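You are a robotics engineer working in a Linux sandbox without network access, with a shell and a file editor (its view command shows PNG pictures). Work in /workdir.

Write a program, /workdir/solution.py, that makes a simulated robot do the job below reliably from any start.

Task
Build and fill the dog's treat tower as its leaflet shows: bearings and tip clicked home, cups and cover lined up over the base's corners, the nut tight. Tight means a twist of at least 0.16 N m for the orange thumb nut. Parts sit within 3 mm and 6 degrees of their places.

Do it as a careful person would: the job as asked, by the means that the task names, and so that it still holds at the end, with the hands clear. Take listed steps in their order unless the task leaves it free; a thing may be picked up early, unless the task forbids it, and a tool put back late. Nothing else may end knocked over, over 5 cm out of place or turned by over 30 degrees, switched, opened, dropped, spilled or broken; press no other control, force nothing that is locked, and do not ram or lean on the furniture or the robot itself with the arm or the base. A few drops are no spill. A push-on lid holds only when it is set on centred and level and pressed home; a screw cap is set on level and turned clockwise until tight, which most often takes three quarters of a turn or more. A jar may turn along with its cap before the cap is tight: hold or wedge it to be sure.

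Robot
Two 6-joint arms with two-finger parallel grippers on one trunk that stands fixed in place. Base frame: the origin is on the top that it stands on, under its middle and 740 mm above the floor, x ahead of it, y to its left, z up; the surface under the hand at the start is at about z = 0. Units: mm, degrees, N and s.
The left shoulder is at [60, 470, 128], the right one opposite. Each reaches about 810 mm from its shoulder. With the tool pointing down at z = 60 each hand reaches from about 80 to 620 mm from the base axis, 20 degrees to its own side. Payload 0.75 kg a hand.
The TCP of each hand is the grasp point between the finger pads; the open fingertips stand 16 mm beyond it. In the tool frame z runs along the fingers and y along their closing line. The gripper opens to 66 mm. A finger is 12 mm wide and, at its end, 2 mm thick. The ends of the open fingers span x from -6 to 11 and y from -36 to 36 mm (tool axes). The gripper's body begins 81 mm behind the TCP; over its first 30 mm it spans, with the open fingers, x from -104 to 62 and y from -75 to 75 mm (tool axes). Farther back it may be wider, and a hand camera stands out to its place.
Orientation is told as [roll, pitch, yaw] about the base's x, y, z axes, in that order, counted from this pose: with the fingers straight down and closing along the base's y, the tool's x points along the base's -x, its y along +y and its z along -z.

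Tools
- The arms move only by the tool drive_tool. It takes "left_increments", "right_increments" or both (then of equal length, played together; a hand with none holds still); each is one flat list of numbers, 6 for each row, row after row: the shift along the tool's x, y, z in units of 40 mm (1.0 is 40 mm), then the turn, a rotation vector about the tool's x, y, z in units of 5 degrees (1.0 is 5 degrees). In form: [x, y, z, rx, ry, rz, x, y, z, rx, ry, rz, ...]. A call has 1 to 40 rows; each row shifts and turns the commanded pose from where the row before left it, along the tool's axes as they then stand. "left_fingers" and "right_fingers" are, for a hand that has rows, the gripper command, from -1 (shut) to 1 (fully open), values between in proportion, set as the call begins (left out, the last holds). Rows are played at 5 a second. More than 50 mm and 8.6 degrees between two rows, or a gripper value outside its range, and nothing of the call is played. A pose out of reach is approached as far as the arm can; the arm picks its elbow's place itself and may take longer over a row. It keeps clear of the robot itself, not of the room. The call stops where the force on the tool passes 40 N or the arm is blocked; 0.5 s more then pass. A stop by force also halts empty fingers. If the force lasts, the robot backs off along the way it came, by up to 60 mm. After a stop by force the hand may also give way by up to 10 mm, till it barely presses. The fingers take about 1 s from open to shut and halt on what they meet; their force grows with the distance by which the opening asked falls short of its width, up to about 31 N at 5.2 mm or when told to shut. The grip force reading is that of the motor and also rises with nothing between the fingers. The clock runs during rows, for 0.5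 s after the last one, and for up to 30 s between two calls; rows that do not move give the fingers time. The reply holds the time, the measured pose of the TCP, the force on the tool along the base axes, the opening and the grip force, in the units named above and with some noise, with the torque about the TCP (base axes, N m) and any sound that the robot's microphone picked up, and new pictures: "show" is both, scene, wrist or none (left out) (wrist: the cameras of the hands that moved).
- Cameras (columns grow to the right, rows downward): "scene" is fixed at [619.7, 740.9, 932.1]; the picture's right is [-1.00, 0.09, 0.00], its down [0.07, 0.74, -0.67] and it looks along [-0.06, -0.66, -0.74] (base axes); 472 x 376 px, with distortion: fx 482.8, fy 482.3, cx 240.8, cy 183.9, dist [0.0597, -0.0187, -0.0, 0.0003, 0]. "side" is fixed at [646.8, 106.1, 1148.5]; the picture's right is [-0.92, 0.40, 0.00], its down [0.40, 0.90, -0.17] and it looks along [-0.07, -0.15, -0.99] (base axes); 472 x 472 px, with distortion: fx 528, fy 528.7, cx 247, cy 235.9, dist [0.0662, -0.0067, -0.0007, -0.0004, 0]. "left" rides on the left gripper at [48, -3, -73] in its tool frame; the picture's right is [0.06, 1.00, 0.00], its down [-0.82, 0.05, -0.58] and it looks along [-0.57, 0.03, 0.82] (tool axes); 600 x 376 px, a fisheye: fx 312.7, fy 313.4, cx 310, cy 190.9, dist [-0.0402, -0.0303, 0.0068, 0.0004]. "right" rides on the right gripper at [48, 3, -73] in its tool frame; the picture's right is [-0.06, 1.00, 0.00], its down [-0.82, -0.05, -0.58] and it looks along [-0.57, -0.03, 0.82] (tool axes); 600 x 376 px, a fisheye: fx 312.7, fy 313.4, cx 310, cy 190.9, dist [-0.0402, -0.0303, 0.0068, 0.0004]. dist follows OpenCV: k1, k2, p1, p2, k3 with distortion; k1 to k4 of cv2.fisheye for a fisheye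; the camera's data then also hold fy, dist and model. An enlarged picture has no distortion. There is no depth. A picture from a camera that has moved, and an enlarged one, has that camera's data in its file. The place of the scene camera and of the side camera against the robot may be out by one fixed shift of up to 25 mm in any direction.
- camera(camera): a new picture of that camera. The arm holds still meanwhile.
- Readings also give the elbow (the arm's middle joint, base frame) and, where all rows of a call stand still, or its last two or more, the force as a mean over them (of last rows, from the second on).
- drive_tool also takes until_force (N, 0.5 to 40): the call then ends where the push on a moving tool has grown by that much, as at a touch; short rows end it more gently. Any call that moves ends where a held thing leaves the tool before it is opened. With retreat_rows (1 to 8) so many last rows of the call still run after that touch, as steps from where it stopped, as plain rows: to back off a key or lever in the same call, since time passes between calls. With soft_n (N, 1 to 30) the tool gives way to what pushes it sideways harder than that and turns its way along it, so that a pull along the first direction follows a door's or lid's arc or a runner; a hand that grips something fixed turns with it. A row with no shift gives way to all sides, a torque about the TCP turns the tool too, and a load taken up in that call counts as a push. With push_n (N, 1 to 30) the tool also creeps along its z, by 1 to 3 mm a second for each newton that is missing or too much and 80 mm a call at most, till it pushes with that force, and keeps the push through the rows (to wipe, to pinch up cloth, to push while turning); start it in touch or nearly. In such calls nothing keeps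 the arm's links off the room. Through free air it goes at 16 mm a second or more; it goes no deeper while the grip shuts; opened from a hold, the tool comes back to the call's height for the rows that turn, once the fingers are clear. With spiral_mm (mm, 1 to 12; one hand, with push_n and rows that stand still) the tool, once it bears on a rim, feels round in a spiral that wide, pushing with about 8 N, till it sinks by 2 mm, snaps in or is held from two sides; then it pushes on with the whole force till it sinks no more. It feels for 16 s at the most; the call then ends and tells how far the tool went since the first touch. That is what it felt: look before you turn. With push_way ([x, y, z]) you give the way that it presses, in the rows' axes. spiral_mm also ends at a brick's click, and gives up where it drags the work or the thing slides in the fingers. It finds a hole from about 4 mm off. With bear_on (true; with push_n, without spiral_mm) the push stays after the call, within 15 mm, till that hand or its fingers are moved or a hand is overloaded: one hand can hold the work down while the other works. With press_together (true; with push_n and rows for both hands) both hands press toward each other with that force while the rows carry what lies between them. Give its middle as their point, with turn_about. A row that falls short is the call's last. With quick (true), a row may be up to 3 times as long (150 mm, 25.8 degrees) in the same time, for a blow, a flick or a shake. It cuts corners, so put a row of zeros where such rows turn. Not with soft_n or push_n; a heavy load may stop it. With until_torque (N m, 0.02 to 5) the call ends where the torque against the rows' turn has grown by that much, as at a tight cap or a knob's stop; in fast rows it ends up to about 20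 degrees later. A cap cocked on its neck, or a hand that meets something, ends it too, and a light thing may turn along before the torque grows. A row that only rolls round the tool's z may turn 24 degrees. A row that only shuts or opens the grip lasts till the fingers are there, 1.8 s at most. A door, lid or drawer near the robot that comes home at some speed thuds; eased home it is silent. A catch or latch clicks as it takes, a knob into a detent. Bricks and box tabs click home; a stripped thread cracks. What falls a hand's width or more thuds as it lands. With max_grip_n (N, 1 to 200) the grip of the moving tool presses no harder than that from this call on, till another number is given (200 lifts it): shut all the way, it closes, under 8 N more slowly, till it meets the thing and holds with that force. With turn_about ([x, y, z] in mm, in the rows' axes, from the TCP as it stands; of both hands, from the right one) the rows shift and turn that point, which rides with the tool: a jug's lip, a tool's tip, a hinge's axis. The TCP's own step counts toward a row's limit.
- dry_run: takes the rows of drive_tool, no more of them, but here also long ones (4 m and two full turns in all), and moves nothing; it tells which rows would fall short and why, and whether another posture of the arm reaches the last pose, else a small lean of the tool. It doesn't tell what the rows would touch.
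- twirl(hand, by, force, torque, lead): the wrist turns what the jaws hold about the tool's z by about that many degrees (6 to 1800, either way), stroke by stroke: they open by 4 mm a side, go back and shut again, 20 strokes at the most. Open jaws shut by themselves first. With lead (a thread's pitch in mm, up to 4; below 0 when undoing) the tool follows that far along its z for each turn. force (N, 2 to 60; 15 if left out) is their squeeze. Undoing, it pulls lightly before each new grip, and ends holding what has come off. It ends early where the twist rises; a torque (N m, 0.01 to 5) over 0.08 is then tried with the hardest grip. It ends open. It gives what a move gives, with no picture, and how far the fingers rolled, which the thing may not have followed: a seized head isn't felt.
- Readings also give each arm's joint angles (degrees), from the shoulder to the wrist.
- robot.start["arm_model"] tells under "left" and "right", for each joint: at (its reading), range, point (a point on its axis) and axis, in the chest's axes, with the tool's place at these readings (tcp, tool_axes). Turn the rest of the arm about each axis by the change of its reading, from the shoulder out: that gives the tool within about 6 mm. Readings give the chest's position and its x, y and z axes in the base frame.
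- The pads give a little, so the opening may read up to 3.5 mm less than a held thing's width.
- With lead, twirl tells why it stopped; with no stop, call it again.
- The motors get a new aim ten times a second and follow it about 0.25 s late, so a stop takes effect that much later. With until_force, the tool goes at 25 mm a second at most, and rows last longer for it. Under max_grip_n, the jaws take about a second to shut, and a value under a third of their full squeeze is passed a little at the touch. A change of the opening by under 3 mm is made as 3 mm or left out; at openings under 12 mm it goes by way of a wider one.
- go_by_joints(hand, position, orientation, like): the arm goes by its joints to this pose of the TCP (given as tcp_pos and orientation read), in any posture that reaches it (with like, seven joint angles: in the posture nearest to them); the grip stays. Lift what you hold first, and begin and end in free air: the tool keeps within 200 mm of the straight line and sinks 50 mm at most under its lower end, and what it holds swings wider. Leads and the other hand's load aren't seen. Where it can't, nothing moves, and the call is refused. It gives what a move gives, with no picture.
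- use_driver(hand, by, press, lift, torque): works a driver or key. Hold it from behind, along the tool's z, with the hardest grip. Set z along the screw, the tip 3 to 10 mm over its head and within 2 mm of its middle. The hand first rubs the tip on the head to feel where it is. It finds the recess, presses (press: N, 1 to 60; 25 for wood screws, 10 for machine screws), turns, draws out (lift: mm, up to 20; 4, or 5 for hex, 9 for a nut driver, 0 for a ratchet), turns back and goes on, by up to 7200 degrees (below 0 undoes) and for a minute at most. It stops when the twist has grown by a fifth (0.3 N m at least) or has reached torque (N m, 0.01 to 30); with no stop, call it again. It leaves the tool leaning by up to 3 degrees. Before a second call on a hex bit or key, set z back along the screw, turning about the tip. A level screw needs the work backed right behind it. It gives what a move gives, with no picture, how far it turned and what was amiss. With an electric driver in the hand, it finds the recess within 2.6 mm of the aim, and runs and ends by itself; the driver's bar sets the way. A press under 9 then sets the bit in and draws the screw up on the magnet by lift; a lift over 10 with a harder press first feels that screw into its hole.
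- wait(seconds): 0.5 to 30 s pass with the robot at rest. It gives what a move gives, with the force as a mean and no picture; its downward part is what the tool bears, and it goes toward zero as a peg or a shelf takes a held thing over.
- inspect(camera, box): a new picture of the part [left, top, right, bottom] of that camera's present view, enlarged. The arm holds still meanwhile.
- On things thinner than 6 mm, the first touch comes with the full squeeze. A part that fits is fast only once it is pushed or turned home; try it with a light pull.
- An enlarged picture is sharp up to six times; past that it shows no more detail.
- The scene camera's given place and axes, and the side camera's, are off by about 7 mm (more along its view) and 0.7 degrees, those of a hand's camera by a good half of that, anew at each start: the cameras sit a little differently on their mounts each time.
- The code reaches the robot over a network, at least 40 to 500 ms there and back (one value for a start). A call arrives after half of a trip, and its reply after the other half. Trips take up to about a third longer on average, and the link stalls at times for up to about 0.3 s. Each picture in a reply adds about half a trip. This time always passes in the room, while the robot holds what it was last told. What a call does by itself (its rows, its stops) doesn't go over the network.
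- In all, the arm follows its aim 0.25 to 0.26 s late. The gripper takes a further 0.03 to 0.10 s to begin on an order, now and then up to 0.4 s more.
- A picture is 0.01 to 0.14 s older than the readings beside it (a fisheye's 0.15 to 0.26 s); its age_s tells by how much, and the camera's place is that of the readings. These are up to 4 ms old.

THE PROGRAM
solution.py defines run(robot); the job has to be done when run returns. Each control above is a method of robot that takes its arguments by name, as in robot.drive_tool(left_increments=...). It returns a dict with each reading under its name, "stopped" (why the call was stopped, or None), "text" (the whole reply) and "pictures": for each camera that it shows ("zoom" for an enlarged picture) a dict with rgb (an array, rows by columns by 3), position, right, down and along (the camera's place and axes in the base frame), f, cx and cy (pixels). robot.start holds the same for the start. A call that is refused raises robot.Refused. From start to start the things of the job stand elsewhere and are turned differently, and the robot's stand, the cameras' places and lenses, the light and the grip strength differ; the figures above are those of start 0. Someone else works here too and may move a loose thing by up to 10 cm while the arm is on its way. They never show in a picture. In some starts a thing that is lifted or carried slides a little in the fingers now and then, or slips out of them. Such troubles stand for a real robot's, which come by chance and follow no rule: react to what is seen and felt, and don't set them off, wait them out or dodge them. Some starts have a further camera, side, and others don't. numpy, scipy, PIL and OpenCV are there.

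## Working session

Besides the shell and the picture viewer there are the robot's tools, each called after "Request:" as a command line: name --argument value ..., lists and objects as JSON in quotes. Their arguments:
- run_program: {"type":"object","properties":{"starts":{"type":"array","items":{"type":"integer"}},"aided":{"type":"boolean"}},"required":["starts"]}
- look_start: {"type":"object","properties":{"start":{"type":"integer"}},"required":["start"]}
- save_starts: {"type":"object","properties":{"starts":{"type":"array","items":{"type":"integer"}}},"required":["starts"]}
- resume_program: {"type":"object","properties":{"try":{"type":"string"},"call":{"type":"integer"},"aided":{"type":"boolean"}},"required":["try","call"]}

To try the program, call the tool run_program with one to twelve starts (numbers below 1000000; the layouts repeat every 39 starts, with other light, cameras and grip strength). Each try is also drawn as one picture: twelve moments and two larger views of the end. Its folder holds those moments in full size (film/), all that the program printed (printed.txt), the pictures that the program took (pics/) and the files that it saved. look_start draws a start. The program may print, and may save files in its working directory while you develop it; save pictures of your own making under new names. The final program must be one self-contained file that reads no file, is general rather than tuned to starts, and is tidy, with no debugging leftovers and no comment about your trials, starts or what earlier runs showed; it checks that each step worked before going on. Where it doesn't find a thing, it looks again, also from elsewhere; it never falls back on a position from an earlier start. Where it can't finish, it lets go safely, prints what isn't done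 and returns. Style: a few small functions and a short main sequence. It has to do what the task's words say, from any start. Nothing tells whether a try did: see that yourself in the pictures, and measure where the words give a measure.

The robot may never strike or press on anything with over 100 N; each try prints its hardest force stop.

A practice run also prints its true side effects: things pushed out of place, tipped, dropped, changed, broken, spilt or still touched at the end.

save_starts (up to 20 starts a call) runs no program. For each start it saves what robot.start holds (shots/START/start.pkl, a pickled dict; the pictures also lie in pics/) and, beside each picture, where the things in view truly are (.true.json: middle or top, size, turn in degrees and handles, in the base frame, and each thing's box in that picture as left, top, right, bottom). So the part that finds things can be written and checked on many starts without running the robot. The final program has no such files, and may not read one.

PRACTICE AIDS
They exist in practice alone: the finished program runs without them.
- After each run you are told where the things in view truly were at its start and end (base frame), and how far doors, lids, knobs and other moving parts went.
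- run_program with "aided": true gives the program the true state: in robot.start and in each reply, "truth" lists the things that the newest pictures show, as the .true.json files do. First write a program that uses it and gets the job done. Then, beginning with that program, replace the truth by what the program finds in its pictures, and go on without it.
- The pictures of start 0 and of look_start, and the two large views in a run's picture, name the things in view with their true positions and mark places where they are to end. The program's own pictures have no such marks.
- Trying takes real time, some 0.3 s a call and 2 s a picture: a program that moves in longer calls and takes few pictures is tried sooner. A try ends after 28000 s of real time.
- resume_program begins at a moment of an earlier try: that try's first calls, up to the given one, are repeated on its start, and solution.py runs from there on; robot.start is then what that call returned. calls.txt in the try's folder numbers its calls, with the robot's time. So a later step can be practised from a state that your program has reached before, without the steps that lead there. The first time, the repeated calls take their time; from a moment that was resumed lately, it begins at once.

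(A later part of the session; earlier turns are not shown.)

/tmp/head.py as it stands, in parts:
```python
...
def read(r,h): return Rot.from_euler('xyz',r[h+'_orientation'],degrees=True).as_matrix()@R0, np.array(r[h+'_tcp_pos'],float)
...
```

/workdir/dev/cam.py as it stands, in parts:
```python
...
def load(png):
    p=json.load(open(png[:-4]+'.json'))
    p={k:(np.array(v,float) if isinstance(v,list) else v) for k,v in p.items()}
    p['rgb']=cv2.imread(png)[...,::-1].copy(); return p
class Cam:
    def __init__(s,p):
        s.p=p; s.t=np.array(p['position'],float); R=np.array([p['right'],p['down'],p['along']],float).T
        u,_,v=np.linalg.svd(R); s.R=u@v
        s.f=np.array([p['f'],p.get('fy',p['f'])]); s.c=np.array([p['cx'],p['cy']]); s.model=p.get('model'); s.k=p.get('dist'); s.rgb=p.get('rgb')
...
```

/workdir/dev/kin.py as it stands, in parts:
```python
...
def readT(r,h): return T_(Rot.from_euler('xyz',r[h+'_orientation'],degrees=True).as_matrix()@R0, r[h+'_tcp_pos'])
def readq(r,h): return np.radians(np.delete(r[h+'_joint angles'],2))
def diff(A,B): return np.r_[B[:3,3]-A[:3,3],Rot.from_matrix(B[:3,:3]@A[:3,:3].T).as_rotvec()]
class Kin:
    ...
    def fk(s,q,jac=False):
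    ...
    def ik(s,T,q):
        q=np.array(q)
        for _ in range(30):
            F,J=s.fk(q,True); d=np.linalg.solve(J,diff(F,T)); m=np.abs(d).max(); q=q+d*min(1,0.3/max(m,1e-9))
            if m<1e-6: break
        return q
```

```bash
cd /workdir; cat > dev/plot.py <<'E'
import cv2,numpy as np
def panel(series,title,W=300,H=220):
    im=np.full((H,W,3),255,np.uint8)
    X=np.concatenate([s[0] for s in series]);Y=np.concatenate([s[1] for s in series])
    x0,x1,y0,y1=X.min(),X.max()+1e-9,Y.min(),Y.max()+1e-9
    f=lambda x,y:(int(10+(x-x0)/(x1-x0)*(W-20)),int(H-10-(y-y0)/(y1-y0)*(H-40)))
    if y0<0<y1: cv2.line(im,f(x0,0),f(x1,0),(200,200,200))
    cols=[(255,0,0),(0,0,255),(0,150,0),(0,140,255),(150,0,150),(0,0,0)]
    for s,c in zip(series,cols):
        P=[f(x,y) for x,y in zip(s[0],s[1])]
        for p in P: cv2.circle(im,p,2,c,-1)
        if len(s)<3: cv2.polylines(im,[np.array(P)],False,c)
    cv2.putText(im,f'{title} y[{y0:.2f},{y1:.2f}]',(3,12),0,0.4,(0,0,0)); cv2.putText(im,f'x[{x0:.2f},{x1:.2f}]',(3,24),0,0.4,(0,0,0)); cv2.rectangle(im,(0,0),(W-1,H-1),(0,0,0))
    return im
def grid(rows,out): cv2.imwrite(out,np.vstack([np.hstack(r) for r in rows]))
E
cat > /tmp/t.py <<'E'
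import sys,pickle; sys.path.insert(0,'dev')
from kin import *; from plot import *
np.set_printoptions(precision=2,suppress=True,linewidth=170)
G=[]
for run in ('007_start4','007_start7'):
  am,log=pickle.load(open(f'runs/{run}/log.pkl','rb'))
  for h in ('right','left'):
    K=Kin(am[h]); D=[]
    for hh,tag,T,r in log:
        if hh!=h: continue
        qr=readq(r,h); q=K.ik(readT(r,h),qr); qc=K.ik(T,q); F,J=K.fk(q,True)
        tau=J.T@np.r_[np.array(r[h+'_force'])/1000,r[h+'_torque']]
        D.append((tag,np.degrees(q),np.degrees(qc),tau,np.degrees(q-qr)))
        if tag=='joints': print(h,tag,'e',np.degrees(qc-q),'tau',tau)
    print('ik-read',np.mean([d[4] for d in D],0),np.std([d[4] for d in D],0))
    S=[d for d in D if d[0]=='sweep']; n=len(S)//2
    G.append([panel([([d[2][j]-s[n//4][2][j] for d in s],[d[2][j]-d[1][j] for d in s]) for s in (S[:n],S[n:])],f'{h} j{j} e vs cmd') for j in range(6)])
    E=np.array([d[2]-d[1] for d in S]);Tq=np.array([d[3] for d in S])
    for j in range(6):
        a=np.polyfit(E[:,j],Tq[:,j],1); print(' j',j,'K Nm/deg',-a[0].round(3),'off',a[1].round(3),'res',np.std(Tq[:,j]-np.polyval(a,E[:,j])).round(3),end=';')
    print()
grid(G,'/tmp/a.png')
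E
python3 /tmp/t.py
```

```text
right joints e [ 0.14 -0.25 -0.12  0.27 -0.24 -0.61] tau [-0.1  -0.54 -0.55 -0.02 -0.14  0.02]
right joints e [-0.04 -0.28 -1.19 -0.04  0.27  0.07] tau [ 0.09  0.55  1.66 -0.05  1.17 -0.04]
ik-read [-0.01 -0.01  0.01  0.   -0.01 -0.  ] [0.04 0.04 0.06 0.06 0.07 0.07]
 j 0 K Nm/deg -0.236 off 0.025 res 0.3; j 1 K Nm/deg -0.175 off 0.378 res 0.389; j 2 K Nm/deg 2.684 off -1.418 res 0.749; j 3 K Nm/deg 0.025 off 0.009 res 0.09; j 4 K Nm/deg -1.743 off 0.153 res 0.787; j 5 K Nm/deg 0.019 off 0.002 res 0.032;
left joints e [-0.   -0.41  0.14  0.56 -0.66 -0.68] tau [ 0.18 -1.1  -0.71  0.04 -0.09  0.02]
left joints e [-0.13 -0.2  -1.28  0.25  0.39  0.02] tau [ 0.14  0.48  1.51 -0.01  1.05 -0.06]
ik-read [-0.01 -0.01 -0.01  0.01  0.01 -0.01] [0.04 0.04 0.06 0.06 0.06 0.07]
 j 0 K Nm/deg 0.552 off 0.044 res 0.301; j 1 K Nm/deg 0.056 off 0.199 res 0.402; j 2 K Nm/deg 2.241 off -1.118 res 0.723; j 3 K Nm/deg 0.058 off 0.01 res 0.098; j 4 K Nm/deg -1.703 off 0.177 res 0.668; j 5 K Nm/deg 0.045 off -0.001 res 0.027;
right joints e [-0.01 -0.24 -0.04  0.53 -0.35 -0.58] tau [-0.03 -0.96 -0.76 -0.02 -0.13  0.03]
right joints e [-0.07 -0.49 -0.7   0.09 -0.21 -0.19] tau [ 0.05  0.37  1.58 -0.    1.18 -0.01]
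ik-read [ 0.   -0.   -0.01  0.    0.01  0.  ] [0.04 0.04 0.06 0.06 0.06 0.07]
 j 0 K Nm/deg 0.299 off -0.015 res 0.303; j 1 K Nm/deg -0.081 off 0.392 res 0.395; j 2 K Nm/deg 2.201 off -1.011 res 0.854; j 3 K Nm/deg 0.147 off 0.001 res 0.089; j 4 K Nm/deg -1.523 off 0.152 res 0.756; j 5 K Nm/deg 0.014 off 0.002 res 0.032;
left joints e [ 0.15 -0.39  0.18 -0.1  -0.59  0.12] tau [ 0.31 -0.56 -0.63  0.02 -0.17 -0.02]
left joints e [-0.21 -0.27 -1.1   0.29  0.28 -0.24] tau [-0.26  0.82  1.98 -0.03  1.34  0.03]
ik-read [-0.    0.   -0.    0.   -0.   -0.01] [0.03 0.04 0.06 0.06 0.06 0.07]
 j 0 K Nm/deg 0.526 off 0.027 res 0.274; j 1 K Nm/deg 0.026 off 0.131 res 0.401; j 2 K Nm/deg 2.051 off -1.151 res 0.849; j 3 K Nm/deg 0.05 off -0.002 res 0.092; j 4 K Nm/deg -1.456 off 0.083 res 0.772; j 5 K Nm/deg 0.039 off -0.007 res 0.033;
```

View /tmp/a.png

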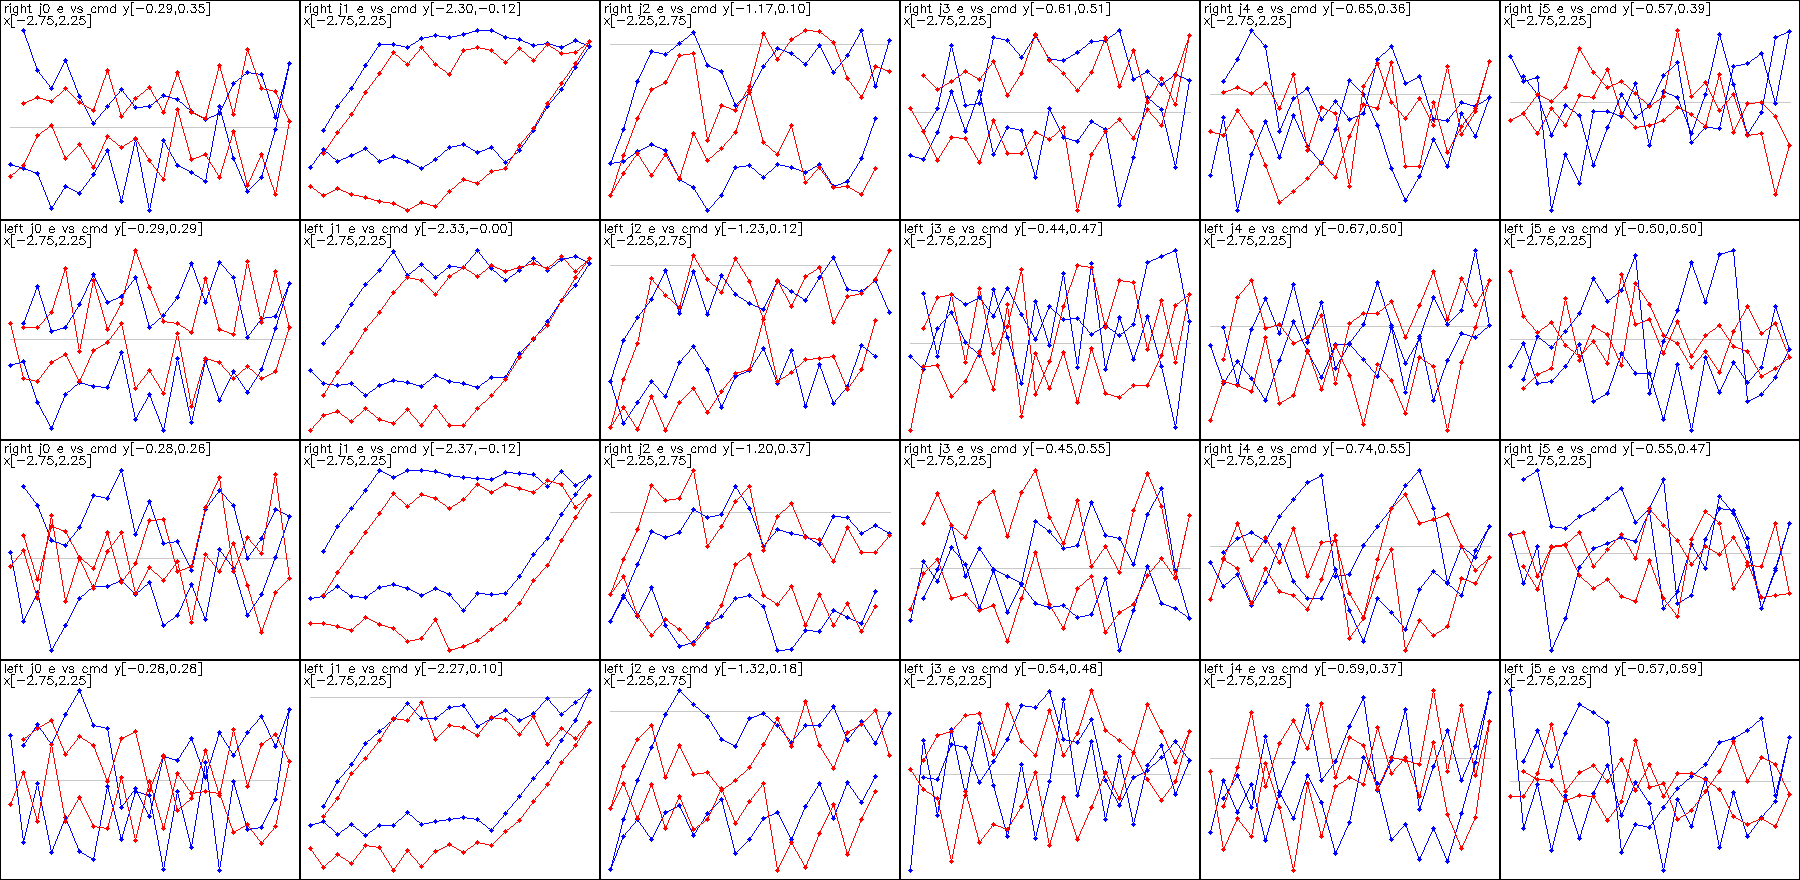

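```bash
cd /workdir; cat > /tmp/t.py <<'E'
import sys,pickle; sys.path.insert(0,'dev')
from kin import *
np.set_printoptions(precision=2,suppress=True,linewidth=170)
for run in ('007_start4','007_start7'):
  am,log=pickle.load(open(f'runs/{run}/log.pkl','rb'))
  for h in ('right','left'):
    K=Kin(am[h]); D=[]
    for hh,tag,T,r in log:
        if hh!=h: continue
        qr=readq(r,h); q=K.ik(readT(r,h),qr); qc=K.ik(T,q); F,J=K.fk(q,True)
        D.append((tag,np.degrees(qc-q),J,np.degrees(q)))
    S=[d for d in D if d[0]=='sweep']; n=len(S)//2
    for s in (S[:n],S[n:]):
        R=[]
        for seg in (s[8:20],s[28:40]):
            E=np.array([d[1] for d in seg]); R.append(E-E.mean(0)); print(h,'mean e',E.mean(0),end=' ')
        R=np.vstack(R); X=np.radians(R)@s[10][2].T; X[:,3:]=np.degrees(X[:,3:])
        print('\n   sd joint',R.std(0),'sd cart',X.std(0))
    print('big',np.array([d[1] for d in D if d[0]=='big'])[[1,2,5,6]].ravel())
print(np.corrcoef(R.T)); print(X)
E
python3 /tmp/t.py
```

```text
right mean e [ 0.11 -0.23 -0.9   0.33 -0.01  0.07] right mean e [-0.17 -1.65 -0.14 -0.13 -0.25 -0.08] 
   sd joint [0.08 0.08 0.14 0.14 0.17 0.21] sd cart [0.38 0.43 0.36 0.09 0.09 0.11]
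right mean e [ 0.12 -0.41 -0.77  0.27 -0.06 -0.07] right mean e [-0.09 -2.13 -0.13 -0.16 -0.32  0.06] 
   sd joint [0.07 0.11 0.18 0.13 0.18 0.09] sd cart [0.48 0.42 0.7  0.14 0.12 0.07]
big [-0.08 -1.66 -0.13 -0.17 -0.34 -0.15  0.16 -0.23 -0.95  0.17  0.12  0.25 -0.06 -2.11 -0.12  0.03 -0.49 -0.24 -0.03 -0.33 -1.01  0.35  0.2   0.06]
left mean e [ 0.13 -0.21 -0.86  0.18  0.04  0.08] left mean e [-0.17 -1.72 -0.19  0.05 -0.22 -0.2 ] 
   sd joint [0.08 0.09 0.14 0.16 0.17 0.24] sd cart [0.38 0.37 0.33 0.09 0.13 0.14]
left mean e [ 0.12 -0.26 -0.98  0.14  0.1   0.03] left mean e [-0.08 -2.18 -0.16 -0.16 -0.37  0.07] 
   sd joint [0.09 0.11 0.2  0.18 0.18 0.15] sd cart [0.48 0.44 0.57 0.08 0.15 0.1 ]
big [ 0.14 -1.69 -0.14 -0.55 -0.38  0.42 -0.15 -0.33 -0.69  0.53 -0.16 -0.38  0.04 -2.18  0.1  -0.15 -0.55 -0.05  0.02 -0.23 -1.11  0.15  0.19  0.1 ]
right mean e [ 0.09 -0.21 -0.89  0.16  0.09  0.06] right mean e [-0.12 -1.67 -0.12 -0.12 -0.3  -0.07] 
   sd joint [0.07 0.07 0.15 0.16 0.21 0.23] sd cart [0.31 0.53 0.44 0.13 0.13 0.15]
right mean e [ 0.06 -0.41 -0.81  0.24  0.01 -0.07] right mean e [-0.03 -2.14 -0.16 -0.17 -0.3   0.06] 
   sd joint [0.09 0.12 0.22 0.17 0.22 0.15] sd cart [0.67 0.62 0.51 0.08 0.16 0.1 ]
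big [ 0.22 -1.55 -0.23 -0.38 -0.25  0.09 -0.11  0.08 -1.22  0.35  0.27 -0.11  0.1  -2.32  0.12 -0.24 -0.43 -0.05 -0.23 -0.33 -1.14  0.4   0.32 -0.05]
left mean e [ 0.08 -0.17 -0.97  0.14  0.06  0.07] left mean e [-0.12 -1.66 -0.12 -0.04 -0.25 -0.13] 
   sd joint [0.1  0.11 0.14 0.24 0.17 0.26] sd cart [0.34 0.55 0.51 0.11 0.15 0.1 ]
left mean e [ 0.04 -0.41 -0.78  0.24  0.05  0.02] left mean e [-0.07 -2.07 -0.25 -0.21 -0.26  0.03] 
   sd joint [0.09 0.12 0.17 0.14 0.17 0.14] sd cart [0.61 0.55 0.71 0.11 0.14 0.09]
big [ 0.2  -1.61 -0.3  -0.28 -0.11  0.08  0.06 -0.13 -1.58  0.35  0.53  0.03  0.4  -1.97  0.   -0.61 -0.57  0.32  0.   -0.07 -1.34  0.22  0.26  0.15]
[[ 1.   -0.13  0.05 -0.57 -0.01  0.71]
 [-0.13  1.   -0.86  0.14  0.8  -0.26]
 [ 0.05 -0.86  1.   -0.08 -0.81  0.2 ]
 [-0.57  0.14 -0.08  1.    0.15 -0.68]
 [-0.01  0.8  -0.81  0.15  1.   -0.04]
 [ 0.71 -0.26  0.2  -0.68 -0.04  1.  ]]
[[-0.66 -0.34  0.44 -0.07 -0.08  0.11]
 [ 0.09  0.49 -0.79  0.03  0.17  0.03]
 [ 0.33 -0.26  0.77  0.02 -0.18 -0.06]
 [ 1.13  0.92  0.23 -0.02 -0.2  -0.1 ]
 [ 0.65 -0.21 -0.8  -0.1   0.11 -0.07]
 [ 0.23 -1.02  0.18 -0.08 -0.11 -0.12]
 [ 0.74  0.8   0.34 -0.04 -0.06  0.13]
 [-0.76 -0.43 -0.98  0.21  0.21  0.1 ]
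 [-0.11  0.36  1.07 -0.21  0.01  0.05]
 [-0.76 -0.24  0.26  0.04  0.15  0.05]
 [-0.53 -0.17  0.26  0.04 -0.14 -0.02]
 [-0.34  0.1  -0.97  0.17  0.12 -0.1 ]
 [ 0.9  -0.09  1.64 -0.13 -0.11 -0.04]
 [ 0.14 -0.3  -0.23  0.17 -0.06 -0.01]
 [ 0.23  0.52 -0.5  -0.03  0.22  0.03]
 [-0.82 -0.5   0.54 -0.14 -0.03  0.02]
 [ 0.65  0.93 -0.51  0.18  0.01  0.04]
 [ 0.59  0.81  0.34 -0.11 -0.17  0.13]
 [ 0.37  0.1  -0.81  0.16 -0.08 -0.  ]
 [ 0.23  0.09 -0.23  0.05  0.14 -0.03]
 [-0.61 -0.84  0.89 -0.04 -0.23  0.11]
 [ 0.07  0.42 -1.02  0.01  0.12  0.07]
 [-1.15 -0.78  0.35 -0.13 -0.05 -0.21]
 [-0.59 -0.37 -0.46 -0.    0.24 -0.11]]
```

```bash
cd /workdir
mkdir -p src; cat > src/a_geo.py <<'E'
import cv2
import numpy as np
from scipy.spatial.transform import Rotation

UP = np.array([0.0, 0.0, 1.0])


class Trouble(Exception):
    """A step that can't be finished."""


# ---------------------------------------------------------------- frames

def frame(place=(0, 0, 0), axes=None):
    T = np.eye(4)
    T[:3, 3] = place
    if axes is not None:
        T[:3, :3] = axes
    return T


def turn(order, *degrees):
    return Rotation.from_euler(order, degrees if len(degrees) > 1 else degrees[0], degrees=True).as_matrix()


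def squared(axes):
    """The nearest true rotation to three rounded axes."""
    u, _, v = np.linalg.svd(np.array(axes, float).T)
    return u @ v


def apply(T, points):
    return np.asarray(points, float) @ T[:3, :3].T + T[:3, 3]


def nudged(T, step):
    """T shifted by step[:3] and turned about its own origin by the rotation vector step[3:]."""
    return frame(T[:3, 3] + step[:3], cv2.Rodrigues(np.array(step[3:], float))[0] @ T[:3, :3])


def lifted(T, height):
    return frame(T[:3, 3] + height * UP, T[:3, :3])


def gap(A, B):
    """The step that nudges A onto B."""
    return np.r_[B[:3, 3] - A[:3, 3], Rotation.from_matrix(B[:3, :3] @ A[:3, :3].T).as_rotvec()]


def yaw_of(T):
    return np.degrees(np.arctan2(T[1, 0] - T[0, 1], T[0, 0] + T[1, 1]))


def tilt_of(T):
    return np.degrees(np.arccos(min(1.0, T[2, 2])))


def wrapped(angle, period=360):
    return (angle + period / 2) % period - period / 2


inv = np.linalg.inv
norm = np.linalg.norm
E
cat > src/b_see.py <<'E'


# ---------------------------------------------------------------- pictures

class Pose:
    """An estimated frame with the doubt (mm and degrees, about the base's axes) that a fit may spend on it."""

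    def __init__(self, T, doubt=(0, 0, 0, 0, 0, 0)):
        self.T = T
        self.doubt = doubt


def camera_frame(picture):
    return frame(picture["position"], squared([picture["right"], picture["down"], picture["along"]]))


class View:
    """A picture whose camera sits at mount on the frame pose."""

    def __init__(self, picture, pose, mount=np.eye(4)):
        self.pose, self.mount = pose, mount
        self.focal = np.array([picture["f"], picture.get("fy", picture["f"])])
        self.centre = np.array([picture["cx"], picture["cy"]])
        self.model, self.dist = picture.get("model"), picture.get("dist")
        self.rgb = cv2.GaussianBlur(picture["rgb"].astype(np.float32), (0, 0), 0.8)
        self.size = np.array(self.rgb.shape[1::-1])
        self.maps = {}

    @property
    def T(self):
        return self.pose.T @ self.mount

    def project(self, points):
        d = apply(inv(self.T), points)
        if self.model == "fisheye":
            r = np.maximum(norm(d[..., :2], axis=-1, keepdims=True), 1e-9)
            angle = np.minimum(np.arctan2(r, d[..., 2:]), 1.35)
            flat = d[..., :2] / r * angle * np.polyval([*self.dist[::-1], 1], angle ** 2)
        else:
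            flat = d[..., :2] / np.maximum(d[..., 2:], 1.0)
            if self.model:
                flat = flat * np.polyval([self.dist[1], self.dist[0], 1], np.minimum((flat ** 2).sum(-1), 1))[..., None]
        return flat * self.focal + self.centre

    def scale(self, point):
        """Pixels to the millimetre at a point."""
        return self.focal[0] / norm(point - self.T[:3, 3])

    def holds(self, pixels, margin=2):
        return ((pixels >= margin) & (pixels < self.size - 1 - margin)).all(-1)

    def likeness(self, colour):
        """How much each pixel looks like a colour, 0 to 1."""
        if colour not in self.maps:
            self.maps[colour] = likeness(self.rgb, colour)
        return self.maps[colour]


# hue and its leeway (degrees), then the saturation and the brightness as (none, full, full, none)
COLOURS = {
    "teal": (170, 28, (0.10, 0.22, 1, 2), (0, 0.05, 1, 2)),
    "yellow": (48, 12, (0.52, 0.68, 1, 2), (0.05, 0.15, 1, 2)),
    "pink": (343, 16, (0.12, 0.28, 0.8, 0.95), (0.05, 0.15, 1, 2)),
    "blue": (220, 22, (0.20, 0.36, 1, 2), (0.03, 0.1, 1, 2)),
    "red": (357, 11, (0.40, 0.55, 1, 2), (0.05, 0.15, 1, 2)),
    "orange": (22, 11, (0.25, 0.45, 1, 2), (0.15, 0.3, 1, 2)),
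    "liver": (17, 13, (0.25, 0.40, 0.85, 1), (0, 0.04, 0.65, 0.85)),
    "spinach": (82, 22, (0.25, 0.42, 1, 2), (0, 0.05, 1, 2)),
    "oat": (46, 18, (0.08, 0.18, 0.5, 0.65), (0.1, 0.25, 1, 2)),
    "finger": (0, 400, (-1, 0, 0.45, 0.6), (-1, 0, 0.25, 0.4)),
    "steel": (0, 400, (-1, 0, 1, 2), (-1, 0, 1, 2)),
}


def likeness(rgb, colour):
    hue, leeway, saturation, brightness = COLOURS[colour]
    h, s, v = cv2.split(cv2.cvtColor(rgb / np.float32(255), cv2.COLOR_RGB2HSV))
    alike = np.clip(2.5 - 2 * np.abs(wrapped(h - hue)) / leeway, 0, 1)
    return (alike * np.interp(s, saturation, (0, 1, 1, 0)) * np.interp(v, brightness, (0, 1, 1, 0))).astype(np.float32)


def sample(image, pixels):
    pixels = pixels.astype(np.float32)
    return cv2.remap(image, pixels[..., 0], pixels[..., 1], cv2.INTER_LINEAR, borderMode=cv2.BORDER_REPLICATE)


# ---------------------------------------------------------------- shapes

def ring(radius, z, centre=(0, 0)):
    angles = np.linspace(0, 2 * np.pi, 48, endpoint=False)
    return np.c_[centre[0] + radius * np.cos(angles), centre[1] + radius * np.sin(angles), np.full(48, z)]


def drum(radius, low, high, bevel=0.0, centre=(0, 0)):
    levels = ((radius - bevel, low), (radius, low + bevel), (radius, high - bevel), (radius - bevel, high))
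    return np.vstack([ring(r, z, centre) for r, z in levels])


def block(xs, ys, zs):
    return np.array([(x, y, z) for x in xs for y in ys for z in zs], float)


def thrice(*point_sets):
    return [points @ turn("z", angle).T for points in point_sets for angle in (0, 120, 240)]


class Shape:
    """Convex solids of one colour, and creases: rings with +1 where it is lighter inside, -1 where outside."""

    def __init__(self, colour, solids, creases=()):
        self.colour, self.solids, self.creases = colour, solids, creases
        points = np.vstack(solids)
        self.middle = np.array([0, 0, (points[:, 2].min() + points[:, 2].max()) / 2])
        self.radius = norm(points - self.middle, axis=1).max()


def silhouette(view, shape, T, size=None, origin=0):
    mask = np.zeros((view.size if size is None else size)[::-1], np.uint8)
    for solid in shape.solids:
        pixels = np.clip(view.project(apply(T, solid)) - origin, -5000, 5000)
        cv2.fillConvexPoly(mask, cv2.convexHull(np.round(pixels * 16).astype(np.int32)), 1, shift=4)
    return mask


def edge_points(view, shape, T):
    """Points of the shape's edges as this view should show them: places, picture normals, kinds (0: outline)."""
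    spacing = max(4.0, shape.radius * view.scale(apply(T, shape.middle)) / 25)
    mask = silhouette(view, shape, T)
    loops = [(solid, 0) for solid in shape.solids] + list(shape.creases)
    places, normals, kinds = [np.zeros((0, 3))], [np.zeros((0, 2))], [np.zeros(0)]
    for points, kind in loops:
        pixels = view.project(apply(T, points))
        order = cv2.convexHull(pixels.astype(np.float32), returnPoints=False).ravel()
        order = np.r_[order, order[0]]
        sides = np.diff(pixels[order], axis=0)
        run = np.r_[0, np.cumsum(norm(sides, axis=1))]
        stations = np.arange(spacing / 2, min(run[-1], 4000), spacing)
        side = sides[np.searchsorted(run, stations) - 1]
        place = np.stack([np.interp(stations, run, points[order, axis]) for axis in range(3)], -1)
        normal = side[:, ::-1] * (1, -1) / norm(side, axis=1, keepdims=True)
        beyond = view.project(apply(T, place)) + 3 * normal
        keep = view.holds(beyond, 6)
        if kind == 0:
            column, row = np.round(beyond[keep]).astype(int).T
            keep[keep] = mask[row, column] == 0
        places.append(place[keep])
        normals.append(normal[keep])
        kinds.append(np.full(keep.sum(), kind))
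    return np.vstack(places), np.vstack(normals), np.concatenate(kinds)


def seek_edges(view, colour, pixels, normals, kinds, reach):
    """For each edge point the offset (pixels) to the likeliest edge within reach, and its strength, 0 to 1."""
    stride = max(1.0, reach / 12)
    offsets = np.arange(-np.ceil(reach / stride) - 3, np.ceil(reach / stride) + 4) * stride
    spots = pixels[:, None] + offsets[:, None] * normals[:, None]
    along = 1.5 * normals[:, None, ::-1] * (1, -1)
    rgb = sum(sample(view.rgb, spots + k * along) for k in (-1, 0, 1)) / 3
    own, finger = sample(view.likeness(colour), spots), sample(view.likeness("finger"), spots)
    change = (rgb[:, 4:-2] - rgb[:, 2:-4]) / (rgb[:, 3:-3].mean(-1, keepdims=True) + 60)
    inner, outer = own[:, :-6], own[:, 6:]
    contrast = 1.0 if colour == "steel" else np.clip(1.5 * (inner - outer) + 0.15 * inner, 0, 1)
    outline = norm(change, axis=-1) * contrast * (1 - 0.9 * finger[:, 6:])
    crease = np.maximum(-kinds[:, None] * change.mean(-1), 0) * np.minimum(inner, outer)
    score = np.where(kinds[:, None] == 0, outline, crease) * view.holds(spots[:, 3:-3])
    offsets, rows = offsets[3:-3], np.arange(len(pixels))
    best = np.argmax(score * np.exp(-(offsets / reach) ** 2), axis=1)
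    inside = np.clip(best, 1, len(offsets) - 2)
    steep = np.where(kinds[:, None] == 0, norm(change, axis=-1), score)
    before, peak, after = (steep[rows, inside + k] for k in (-1, 0, 1))
    fraction = np.clip(0.5 * (after - before) / np.maximum(2 * peak - before - after, 1e-6), -1, 1)
    return offsets[best] + fraction * stride, np.clip(score[rows, best] / 0.06, 0, 1) * (best == inside)


def fit(sights, reaches=(4, 2.5, 1.5, 1, 0.7, 0.7)):
    """Moves all doubtful poses until the shapes' edges lie on the pictures' edges.

    A sight is (view, shape, pose). Returns for each the share of its edge points that found an edge."""
    poses = [p for p in {id(p): p for view, _, pose in sights for p in (view.pose, pose)}.values() if any(p.doubt)]
    starts = [pose.T for pose in poses]
    doubts = np.concatenate([np.r_[pose.doubt[:3], np.radians(pose.doubt[3:])] for pose in poses])

    def place(x):
        for pose, start, step in zip(poses, starts, (x * doubts).reshape(-1, 6)):
            pose.T = nudged(start, step)

    def misses():
        return np.concatenate([((view.project(apply(pose.T, points)) - found) * normals).sum(-1)
                               for (view, _, pose), (points, normals, found) in zip(sights, matches)])

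    x = np.zeros(len(doubts))
    for reach in reaches:
        matches, strengths, leeways, trusts = [], [], [], []
        for view, shape, pose in sights:
            points, normals, kinds = edge_points(view, shape, pose.T)
            scale = view.scale(apply(pose.T, shape.middle))
            pixels, span = view.project(apply(pose.T, points)), max(2.5, reach * scale)
            offsets, strength = seek_edges(view, shape.colour, pixels, normals, kinds, span) if len(points) else (kinds, kinds)
            matches.append((points, normals, pixels + offsets[:, None] * normals))
            strengths.append(strength)
            leeways.append(np.full(len(points), span / 3))
            trusts.append(np.full(len(points), min(1, 40 / max(1, strength.sum())) / (0.5 + 0.15 * scale) ** 2))
        miss, slopes = misses(), np.zeros((sum(map(len, strengths)), len(x)))
        for k in np.flatnonzero(doubts):
            place(x + 1e-3 * np.eye(len(x))[k])
            slopes[:, k] = (misses() - miss) / 1e-3
        leeway, trust, step = np.concatenate(leeways), np.concatenate(trusts) * np.concatenate(strengths), 0 * x
        for _ in range(8):
            weight = trust / (1 + ((miss + slopes @ step) / leeway) ** 2) ** 2
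            step = -np.linalg.solve(slopes.T * weight @ slopes + np.eye(len(x)), slopes.T * weight @ miss + x)
        x += step
        place(x)
    close = np.split(np.abs(misses()) < 1.5 * leeway, np.cumsum([len(s) for s in strengths])[:-1])
    return [float((good * strength).sum() / max(len(strength), 8)) for good, strength in zip(close, strengths)]


def match(view, shape, T, reach):
    """Slides the shape's silhouette over its colour by up to reach mm. Returns the score and the shifted frame."""
    middle = apply(T, shape.middle)
    scale = view.scale(middle)
    corners = view.project(apply(T, np.vstack(shape.solids)))
    rim, slide = int(min(4 * scale, 20)) + 2, int(reach * scale) + 1
    low, high = corners.min(0).astype(int) - rim, corners.max(0).astype(int) + rim
    if (high - low > 3 * view.size).any():
        return 0.0, T
    inside = silhouette(view, shape, T, high - low, low)
    around = cv2.dilate(inside, cv2.getStructuringElement(cv2.MORPH_ELLIPSE, (2 * rim - 1,) * 2)) - inside
    pattern = (inside / max(1, inside.sum()) - around / max(1, around.sum())).astype(np.float32)
    window = cv2.warpAffine(view.likeness(shape.colour), np.c_[np.eye(2), slide - low], tuple(map(int, high - low + 2 * slide)))
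    _, score, _, best = cv2.minMaxLoc(cv2.matchTemplate(window, pattern, cv2.TM_CCORR))
    sight = middle - view.T[:3, 3]
    across = np.linalg.svd(sight[None])[2][1:]
    slopes = view.project(middle + across) - view.project(middle)
    return score, frame(T[:3, 3] + np.linalg.solve(slopes.T, np.array(best) - slide) @ across, T[:3, :3])
E
cat > dev/lib.py <<'E'
import sys,glob,pickle,json,os
for _f in sorted(glob.glob('/workdir/src/[a-y]_*.py')): exec(compile(open(_f).read(),_f,'exec'))
np.set_printoptions(precision=2,suppress=True,linewidth=170)
def load(png):
    p=json.load(open(png[:-4]+'.json'))
    p={k:(np.array(v,float) if isinstance(v,list) else v) for k,v in p.items()}
    p['rgb']=cv2.imread(png)[...,::-1].copy(); return p
def overlay(view,items,txt='',sc=1):
    im=cv2.resize(np.clip(view.rgb[...,::-1],0,255).astype(np.uint8),None,fx=sc,fy=sc,interpolation=cv2.INTER_CUBIC)
    for shape,T in items:
        P,n,k=edge_points(view,shape,T)
        for u,kk in zip((view.project(apply(T,P))+0.5)*sc-0.5,k): cv2.circle(im,tuple(np.round(u*16).astype(int)),16,(255,0,255) if kk else (0,255,0),-1,cv2.LINE_AA,4)
    cv2.putText(im,txt,(4,14),0,0.5,(0,0,255),1); return im
def sheet(ims,cols,out='/tmp/a.png',sc=1):
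    ims=[cv2.resize(i,None,fx=sc,fy=sc,interpolation=cv2.INTER_AREA) for i in ims]
    H=max(i.shape[0] for i in ims);W=max(i.shape[1] for i in ims)
    ims=[cv2.copyMakeBorder(i,0,H-i.shape[0],0,W-i.shape[1],0) for i in ims]
    while len(ims)%cols: ims.append(ims[0]*0)
    cv2.imwrite(out,np.vstack([np.hstack(ims[k:k+cols]) for k in range(0,len(ims),cols)]))
E
cat > dev/dims.py <<'E'
exec(open('/workdir/dev/lib.py').read())
D=dict(tR=48,tr=21,th=20,tin=18,hubr=14,hubh=19,armw=7,armh=14,hole=4.7,seat=16,
 cdr=21,cdh=4,ckR=55,ckr=6.5,ckh=16,chr=14,chh=10,caw=7,cah=4,chole=4.7,
 bR=48,br=24,bh=12,rodh=116,rodr=4,seal=9.2,nr=15,nl=2,nh=13,nhole=4.2,pr=9,ph1=16,ph2=21,pr2=5,trr=11.3,trh=13)
def shapes(D):
    d=type('D',(),D); S={}
    for c in ('teal','yellow','pink'):
        S[c]=Shape(c,thrice(drum(d.tr,0,d.th,0.5,(-d.tR,0)),block((-30,-10),(-d.armw,d.armw),(0,d.armh)))+[drum(d.hubr,0,d.hubh,0.5)],[(r,-1) for r in thrice(ring(d.tin,d.th,(-d.tR,0)))]+[(ring(d.hole,d.seat),-1)])
    S['cover']=Shape('blue',thrice(drum(d.cdr,0,d.cdh,0.5,(-d.tR,0)),drum(d.ckr,2,d.ckh,1.5,(-d.ckR,0)),block((-30,-10),(-d.caw,d.caw),(0,d.cah)))+[drum(d.chr,0,d.chh,0.5)])
    S['base']=Shape('blue',[np.vstack(thrice(drum(d.br,0,d.bh,0.8,(-d.bR,0))))])
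    S['rod']=Shape('steel',[np.vstack([ring(d.rodr,d.rodh-40),ring(d.rodr,d.rodh-1.2),ring(d.rodr-1.2,d.rodh)])])
    S['bearing']=Shape('red',[ring(d.seal,7)])
    S['nut']=Shape('orange',[drum(d.nr,d.nl,d.nh)],[(ring(d.nhole,d.nh),-1),(ring(d.nr,d.nh),1)])
    S['tip']=Shape('red',[np.vstack([drum(d.pr,0,d.ph1,0.3),ring(d.pr2,d.ph2)])])
    for c in ('liver','spinach','oat'): S[c]=Shape(c,[drum(d.trr,0,d.trh,0.8)])
    return S
def world():
    B=[('teal',(613,-170,9)),('pink',(613,-315,9)),('yellow',(467,-315,9))]+[('bearing',(430,y,15)) for y in (180,240,300)]
    for i,y in enumerate((195,255,315)):
        for j,x in enumerate((515,570,625)): B.append((('oat','spinach','liver')[(i+j)%3],(x,y,10.5)))
    B=[(n,Pose(frame(p))) for n,p in B]
    base=Pose(frame((505,-9,9)),(3,3,0,0,0,2))
    return B+[('base',base),('rod',base),('nut',Pose(frame((614,106,9)),(3,3,0,0,0,0))),('tip',Pose(frame((550,106,9)),(3,3,0,0,0,0)))]
def visible(v,S,B,minpx=5):
    out=[]
    for n,p in B:
        m=apply(p.T,S[n].middle)
        if (m-v.T[:3,3])@v.T[:3,2]>30 and v.holds(v.project(m),-20) and S[n].radius*v.scale(m)>minpx and (v.T[2,3]-m[2])/norm(v.T[:3,3]-m)>0.25: out.append((v,S[n],p))
    return out
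def locate_camera(views,S,B,key=None):
    pose=views[0].pose; s=[x for v in views for x in visible(v,S,B)]
    sh=[]
    for v,shape,p in s:
        if shape.colour in ('steel','oat') or v is not views[-1] and len(visible(views[-1],S,B)): continue
        sc,T=match(v,shape,p.T,25); sh.append((sc*shape.radius*v.scale(p.T[:3,3]),p.T[:3,3]-T[:3,3]))
    pose.T=frame(pose.T[:3,3]+max(sh,key=lambda a:a[0])[1],pose.T[:3,:3])
    keep=[(p,p.doubt) for n,p in B]
    for n,p in B: p.doubt=(0,)*6
    q=fit([x for x in s if x[1].colour!='steel'],(10,7,5,4,3,2,1.5,1,1))
    for p,d in keep[::-1]: p.doubt=d
    return s,q
if __name__=='__main__':
    S=shapes(D); B=world(); log=pickle.load(open('runs/006_start4/log.pkl','rb')); ims=[]; V=[]
    cover=Pose(frame((447,-148,9)),(3,3,0,0,0,2)); 
    for i,e in enumerate(log):
        p=e['r']['pictures'][e['hand']]; pose=Pose(camera_frame(p),(15,15,15,4,4,4)); T0=pose.T
        vs=[View(p,pose),View(e['zoom'],pose)]
        s,q=locate_camera(vs,S,B+[('cover',cover)]*(i>=5)); g=gap(T0,pose.T)
        print(i,e['name'],g[:3],np.degrees(g[3:]),np.round(q,1)); V.append(s)
        ims.append(overlay(vs[1],[(sh,p.T) for v,sh,p in s if v is vs[1]],str(i)))
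    sheet([ims[i] for i in (0,3,5,8,9,11,13,14,16)],3)
E
time python3 dev/dims.py
```

```text
0 yellow [-7.35 -1.12  5.2 ] [ 2.09 -0.22 -0.78] [0.4 0.5 0.6 0.  0.  0.  0.  0.  0.  0.1 0.2 0.  0.4 0.7 0.5]
1 yellow [-10.87   3.77   3.03] [ 2.47  0.59 -0.21] [0.4 0.5 0.6 0.5 0.6]
2 pink [-9.09 -4.59  3.53] [ 1.92 -0.73 -0.57] [0.5 0.7 0.5 0.6]
3 teal [-7.76 -5.56  3.87] [ 1.93 -0.02 -0.32] [0.7 0.5 0.5 0.4 0.5 0.7]
4 teal [-9.75 -0.6   2.59] [2.25 0.3  0.03] [0.6 0.6 0.7]
5 cover [-7.81  2.5   8.87] [ 1.24  0.97 -0.93] [0.3 0.4 0.6 0.  0.  0.1 0.2 0.  0.  0.4 0.  0.4 0.1 0.2 0.1 0.2 0.  0.5 0.1 0. ]
6 cover [-30.44  19.79   5.78] [-2.04 -2.03 -3.9 ] [0.1 0.1 0.2 0.6 0.1 0.2 0.5]
7 cover [-8.92 -2.72  4.42] [ 1.97  0.34 -0.69] [0.4 0.4 0.4 0.2 0.  0.5 0.4]
8 base [-8.92 -3.11 -3.04] [ 2.32 -0.4  -0.04] [0.2 0.2 0.2 0.1 0.1 0.3 0.7 1.  0.  0.4 1.  0.  0.  0.8 0.9 0.6 0.6 0.3 1.  0.8 0.  0.4 0.8 0.  0.  0.7 0.6 0.2 0.6]
9 rod [-7.53 -2.86  3.99] [ 1.67  0.55 -0.25] [0.6 0.  0.6 0.5 0.6 0.7 0.8 0.7 0.7 0.  0.6 0.6 0.  0.4 0.2 0.1 0.7 0.9 0.2 0.7]
10 base [-8.34 -6.78  1.5 ] [ 1.29 -1.07 -1.52] [0.5 0.2 0.  0.  0.9 0.7 1.  0.8 0.8 0.9 0.6 0.9 0.6 0.9 0.7 0.  0.2 0.1 0.  0.8 0.6 0.7 0.8 1.  0.7 0.8 0.9 0.8 0.5 0.4 0.2]
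11 bearing [ 3.53 -0.33 -5.48] [0.26 0.49 1.75] [0.2 0.9 0.4 0.7 0.6 0.6 0.6 0.7 0.8 0.2 0.  0.2 0.3 0.4 0.5 0.2 1. ]
12 bearing [ 5.79 -2.44 -3.83] [-0.51  1.23  1.23] [0.3 0.9 0.9 0.6 0.6 0.7 0.5 0.3 0.5 0.  0.  0.3 1. ]
13 treat [ 4.68 -1.45 -3.4 ] [0.32 1.36 1.62] [0.  0.8 0.5 0.6 1.  0.6 0.6 0.7 0.4 0.4 0.  0.5 0.6]
14 nut [ 7.01 -2.49 -0.92] [0.42 2.72 0.74] [0.7 0.  0.7 0.3 0.9 0.5]
15 nut [ 2.48 -6.28 -3.14] [-0.35  1.31  0.67] [0.9 0.5 0.3 0.3 0.3]
16 tip [ 7.87 -1.92 -1.1 ] [0.56 2.85 1.14] [0.6 0.6 0.4 0.8 0.2 0.3 0.6 0.7 1.  0.7]
17 tip [ -0.54  -3.54 -14.63] [-2.25 -4.87 -0.36] [0.7 0.3 0.2 0.2 0.5 0.6]
18 base [ 3.84  2.89 -7.19] [-0.69  0.23  1.52] [0.5 0.5 0.1 0.6 0.6 0.  0.  0.  0.8 0.7 0.7 0.6 0.6 0.3 0.3 0.6]
19 rod [ 2.45 -2.35 -3.38] [-0.17  0.64  1.76] [0.4 0.3 0.5 0.  0.1 0.6 0.7 0.  0.7 0.7]
20 base [ 0.96 -2.35 -6.27] [-0.62  1.3   0.61] [0.5 0.6 0.5 0.  0.8 0.1 0.8 0.6 0.4 0.4 0.6 0.6]
real	0m10.865s
user	0m9.057s
sys	0m1.110s
```

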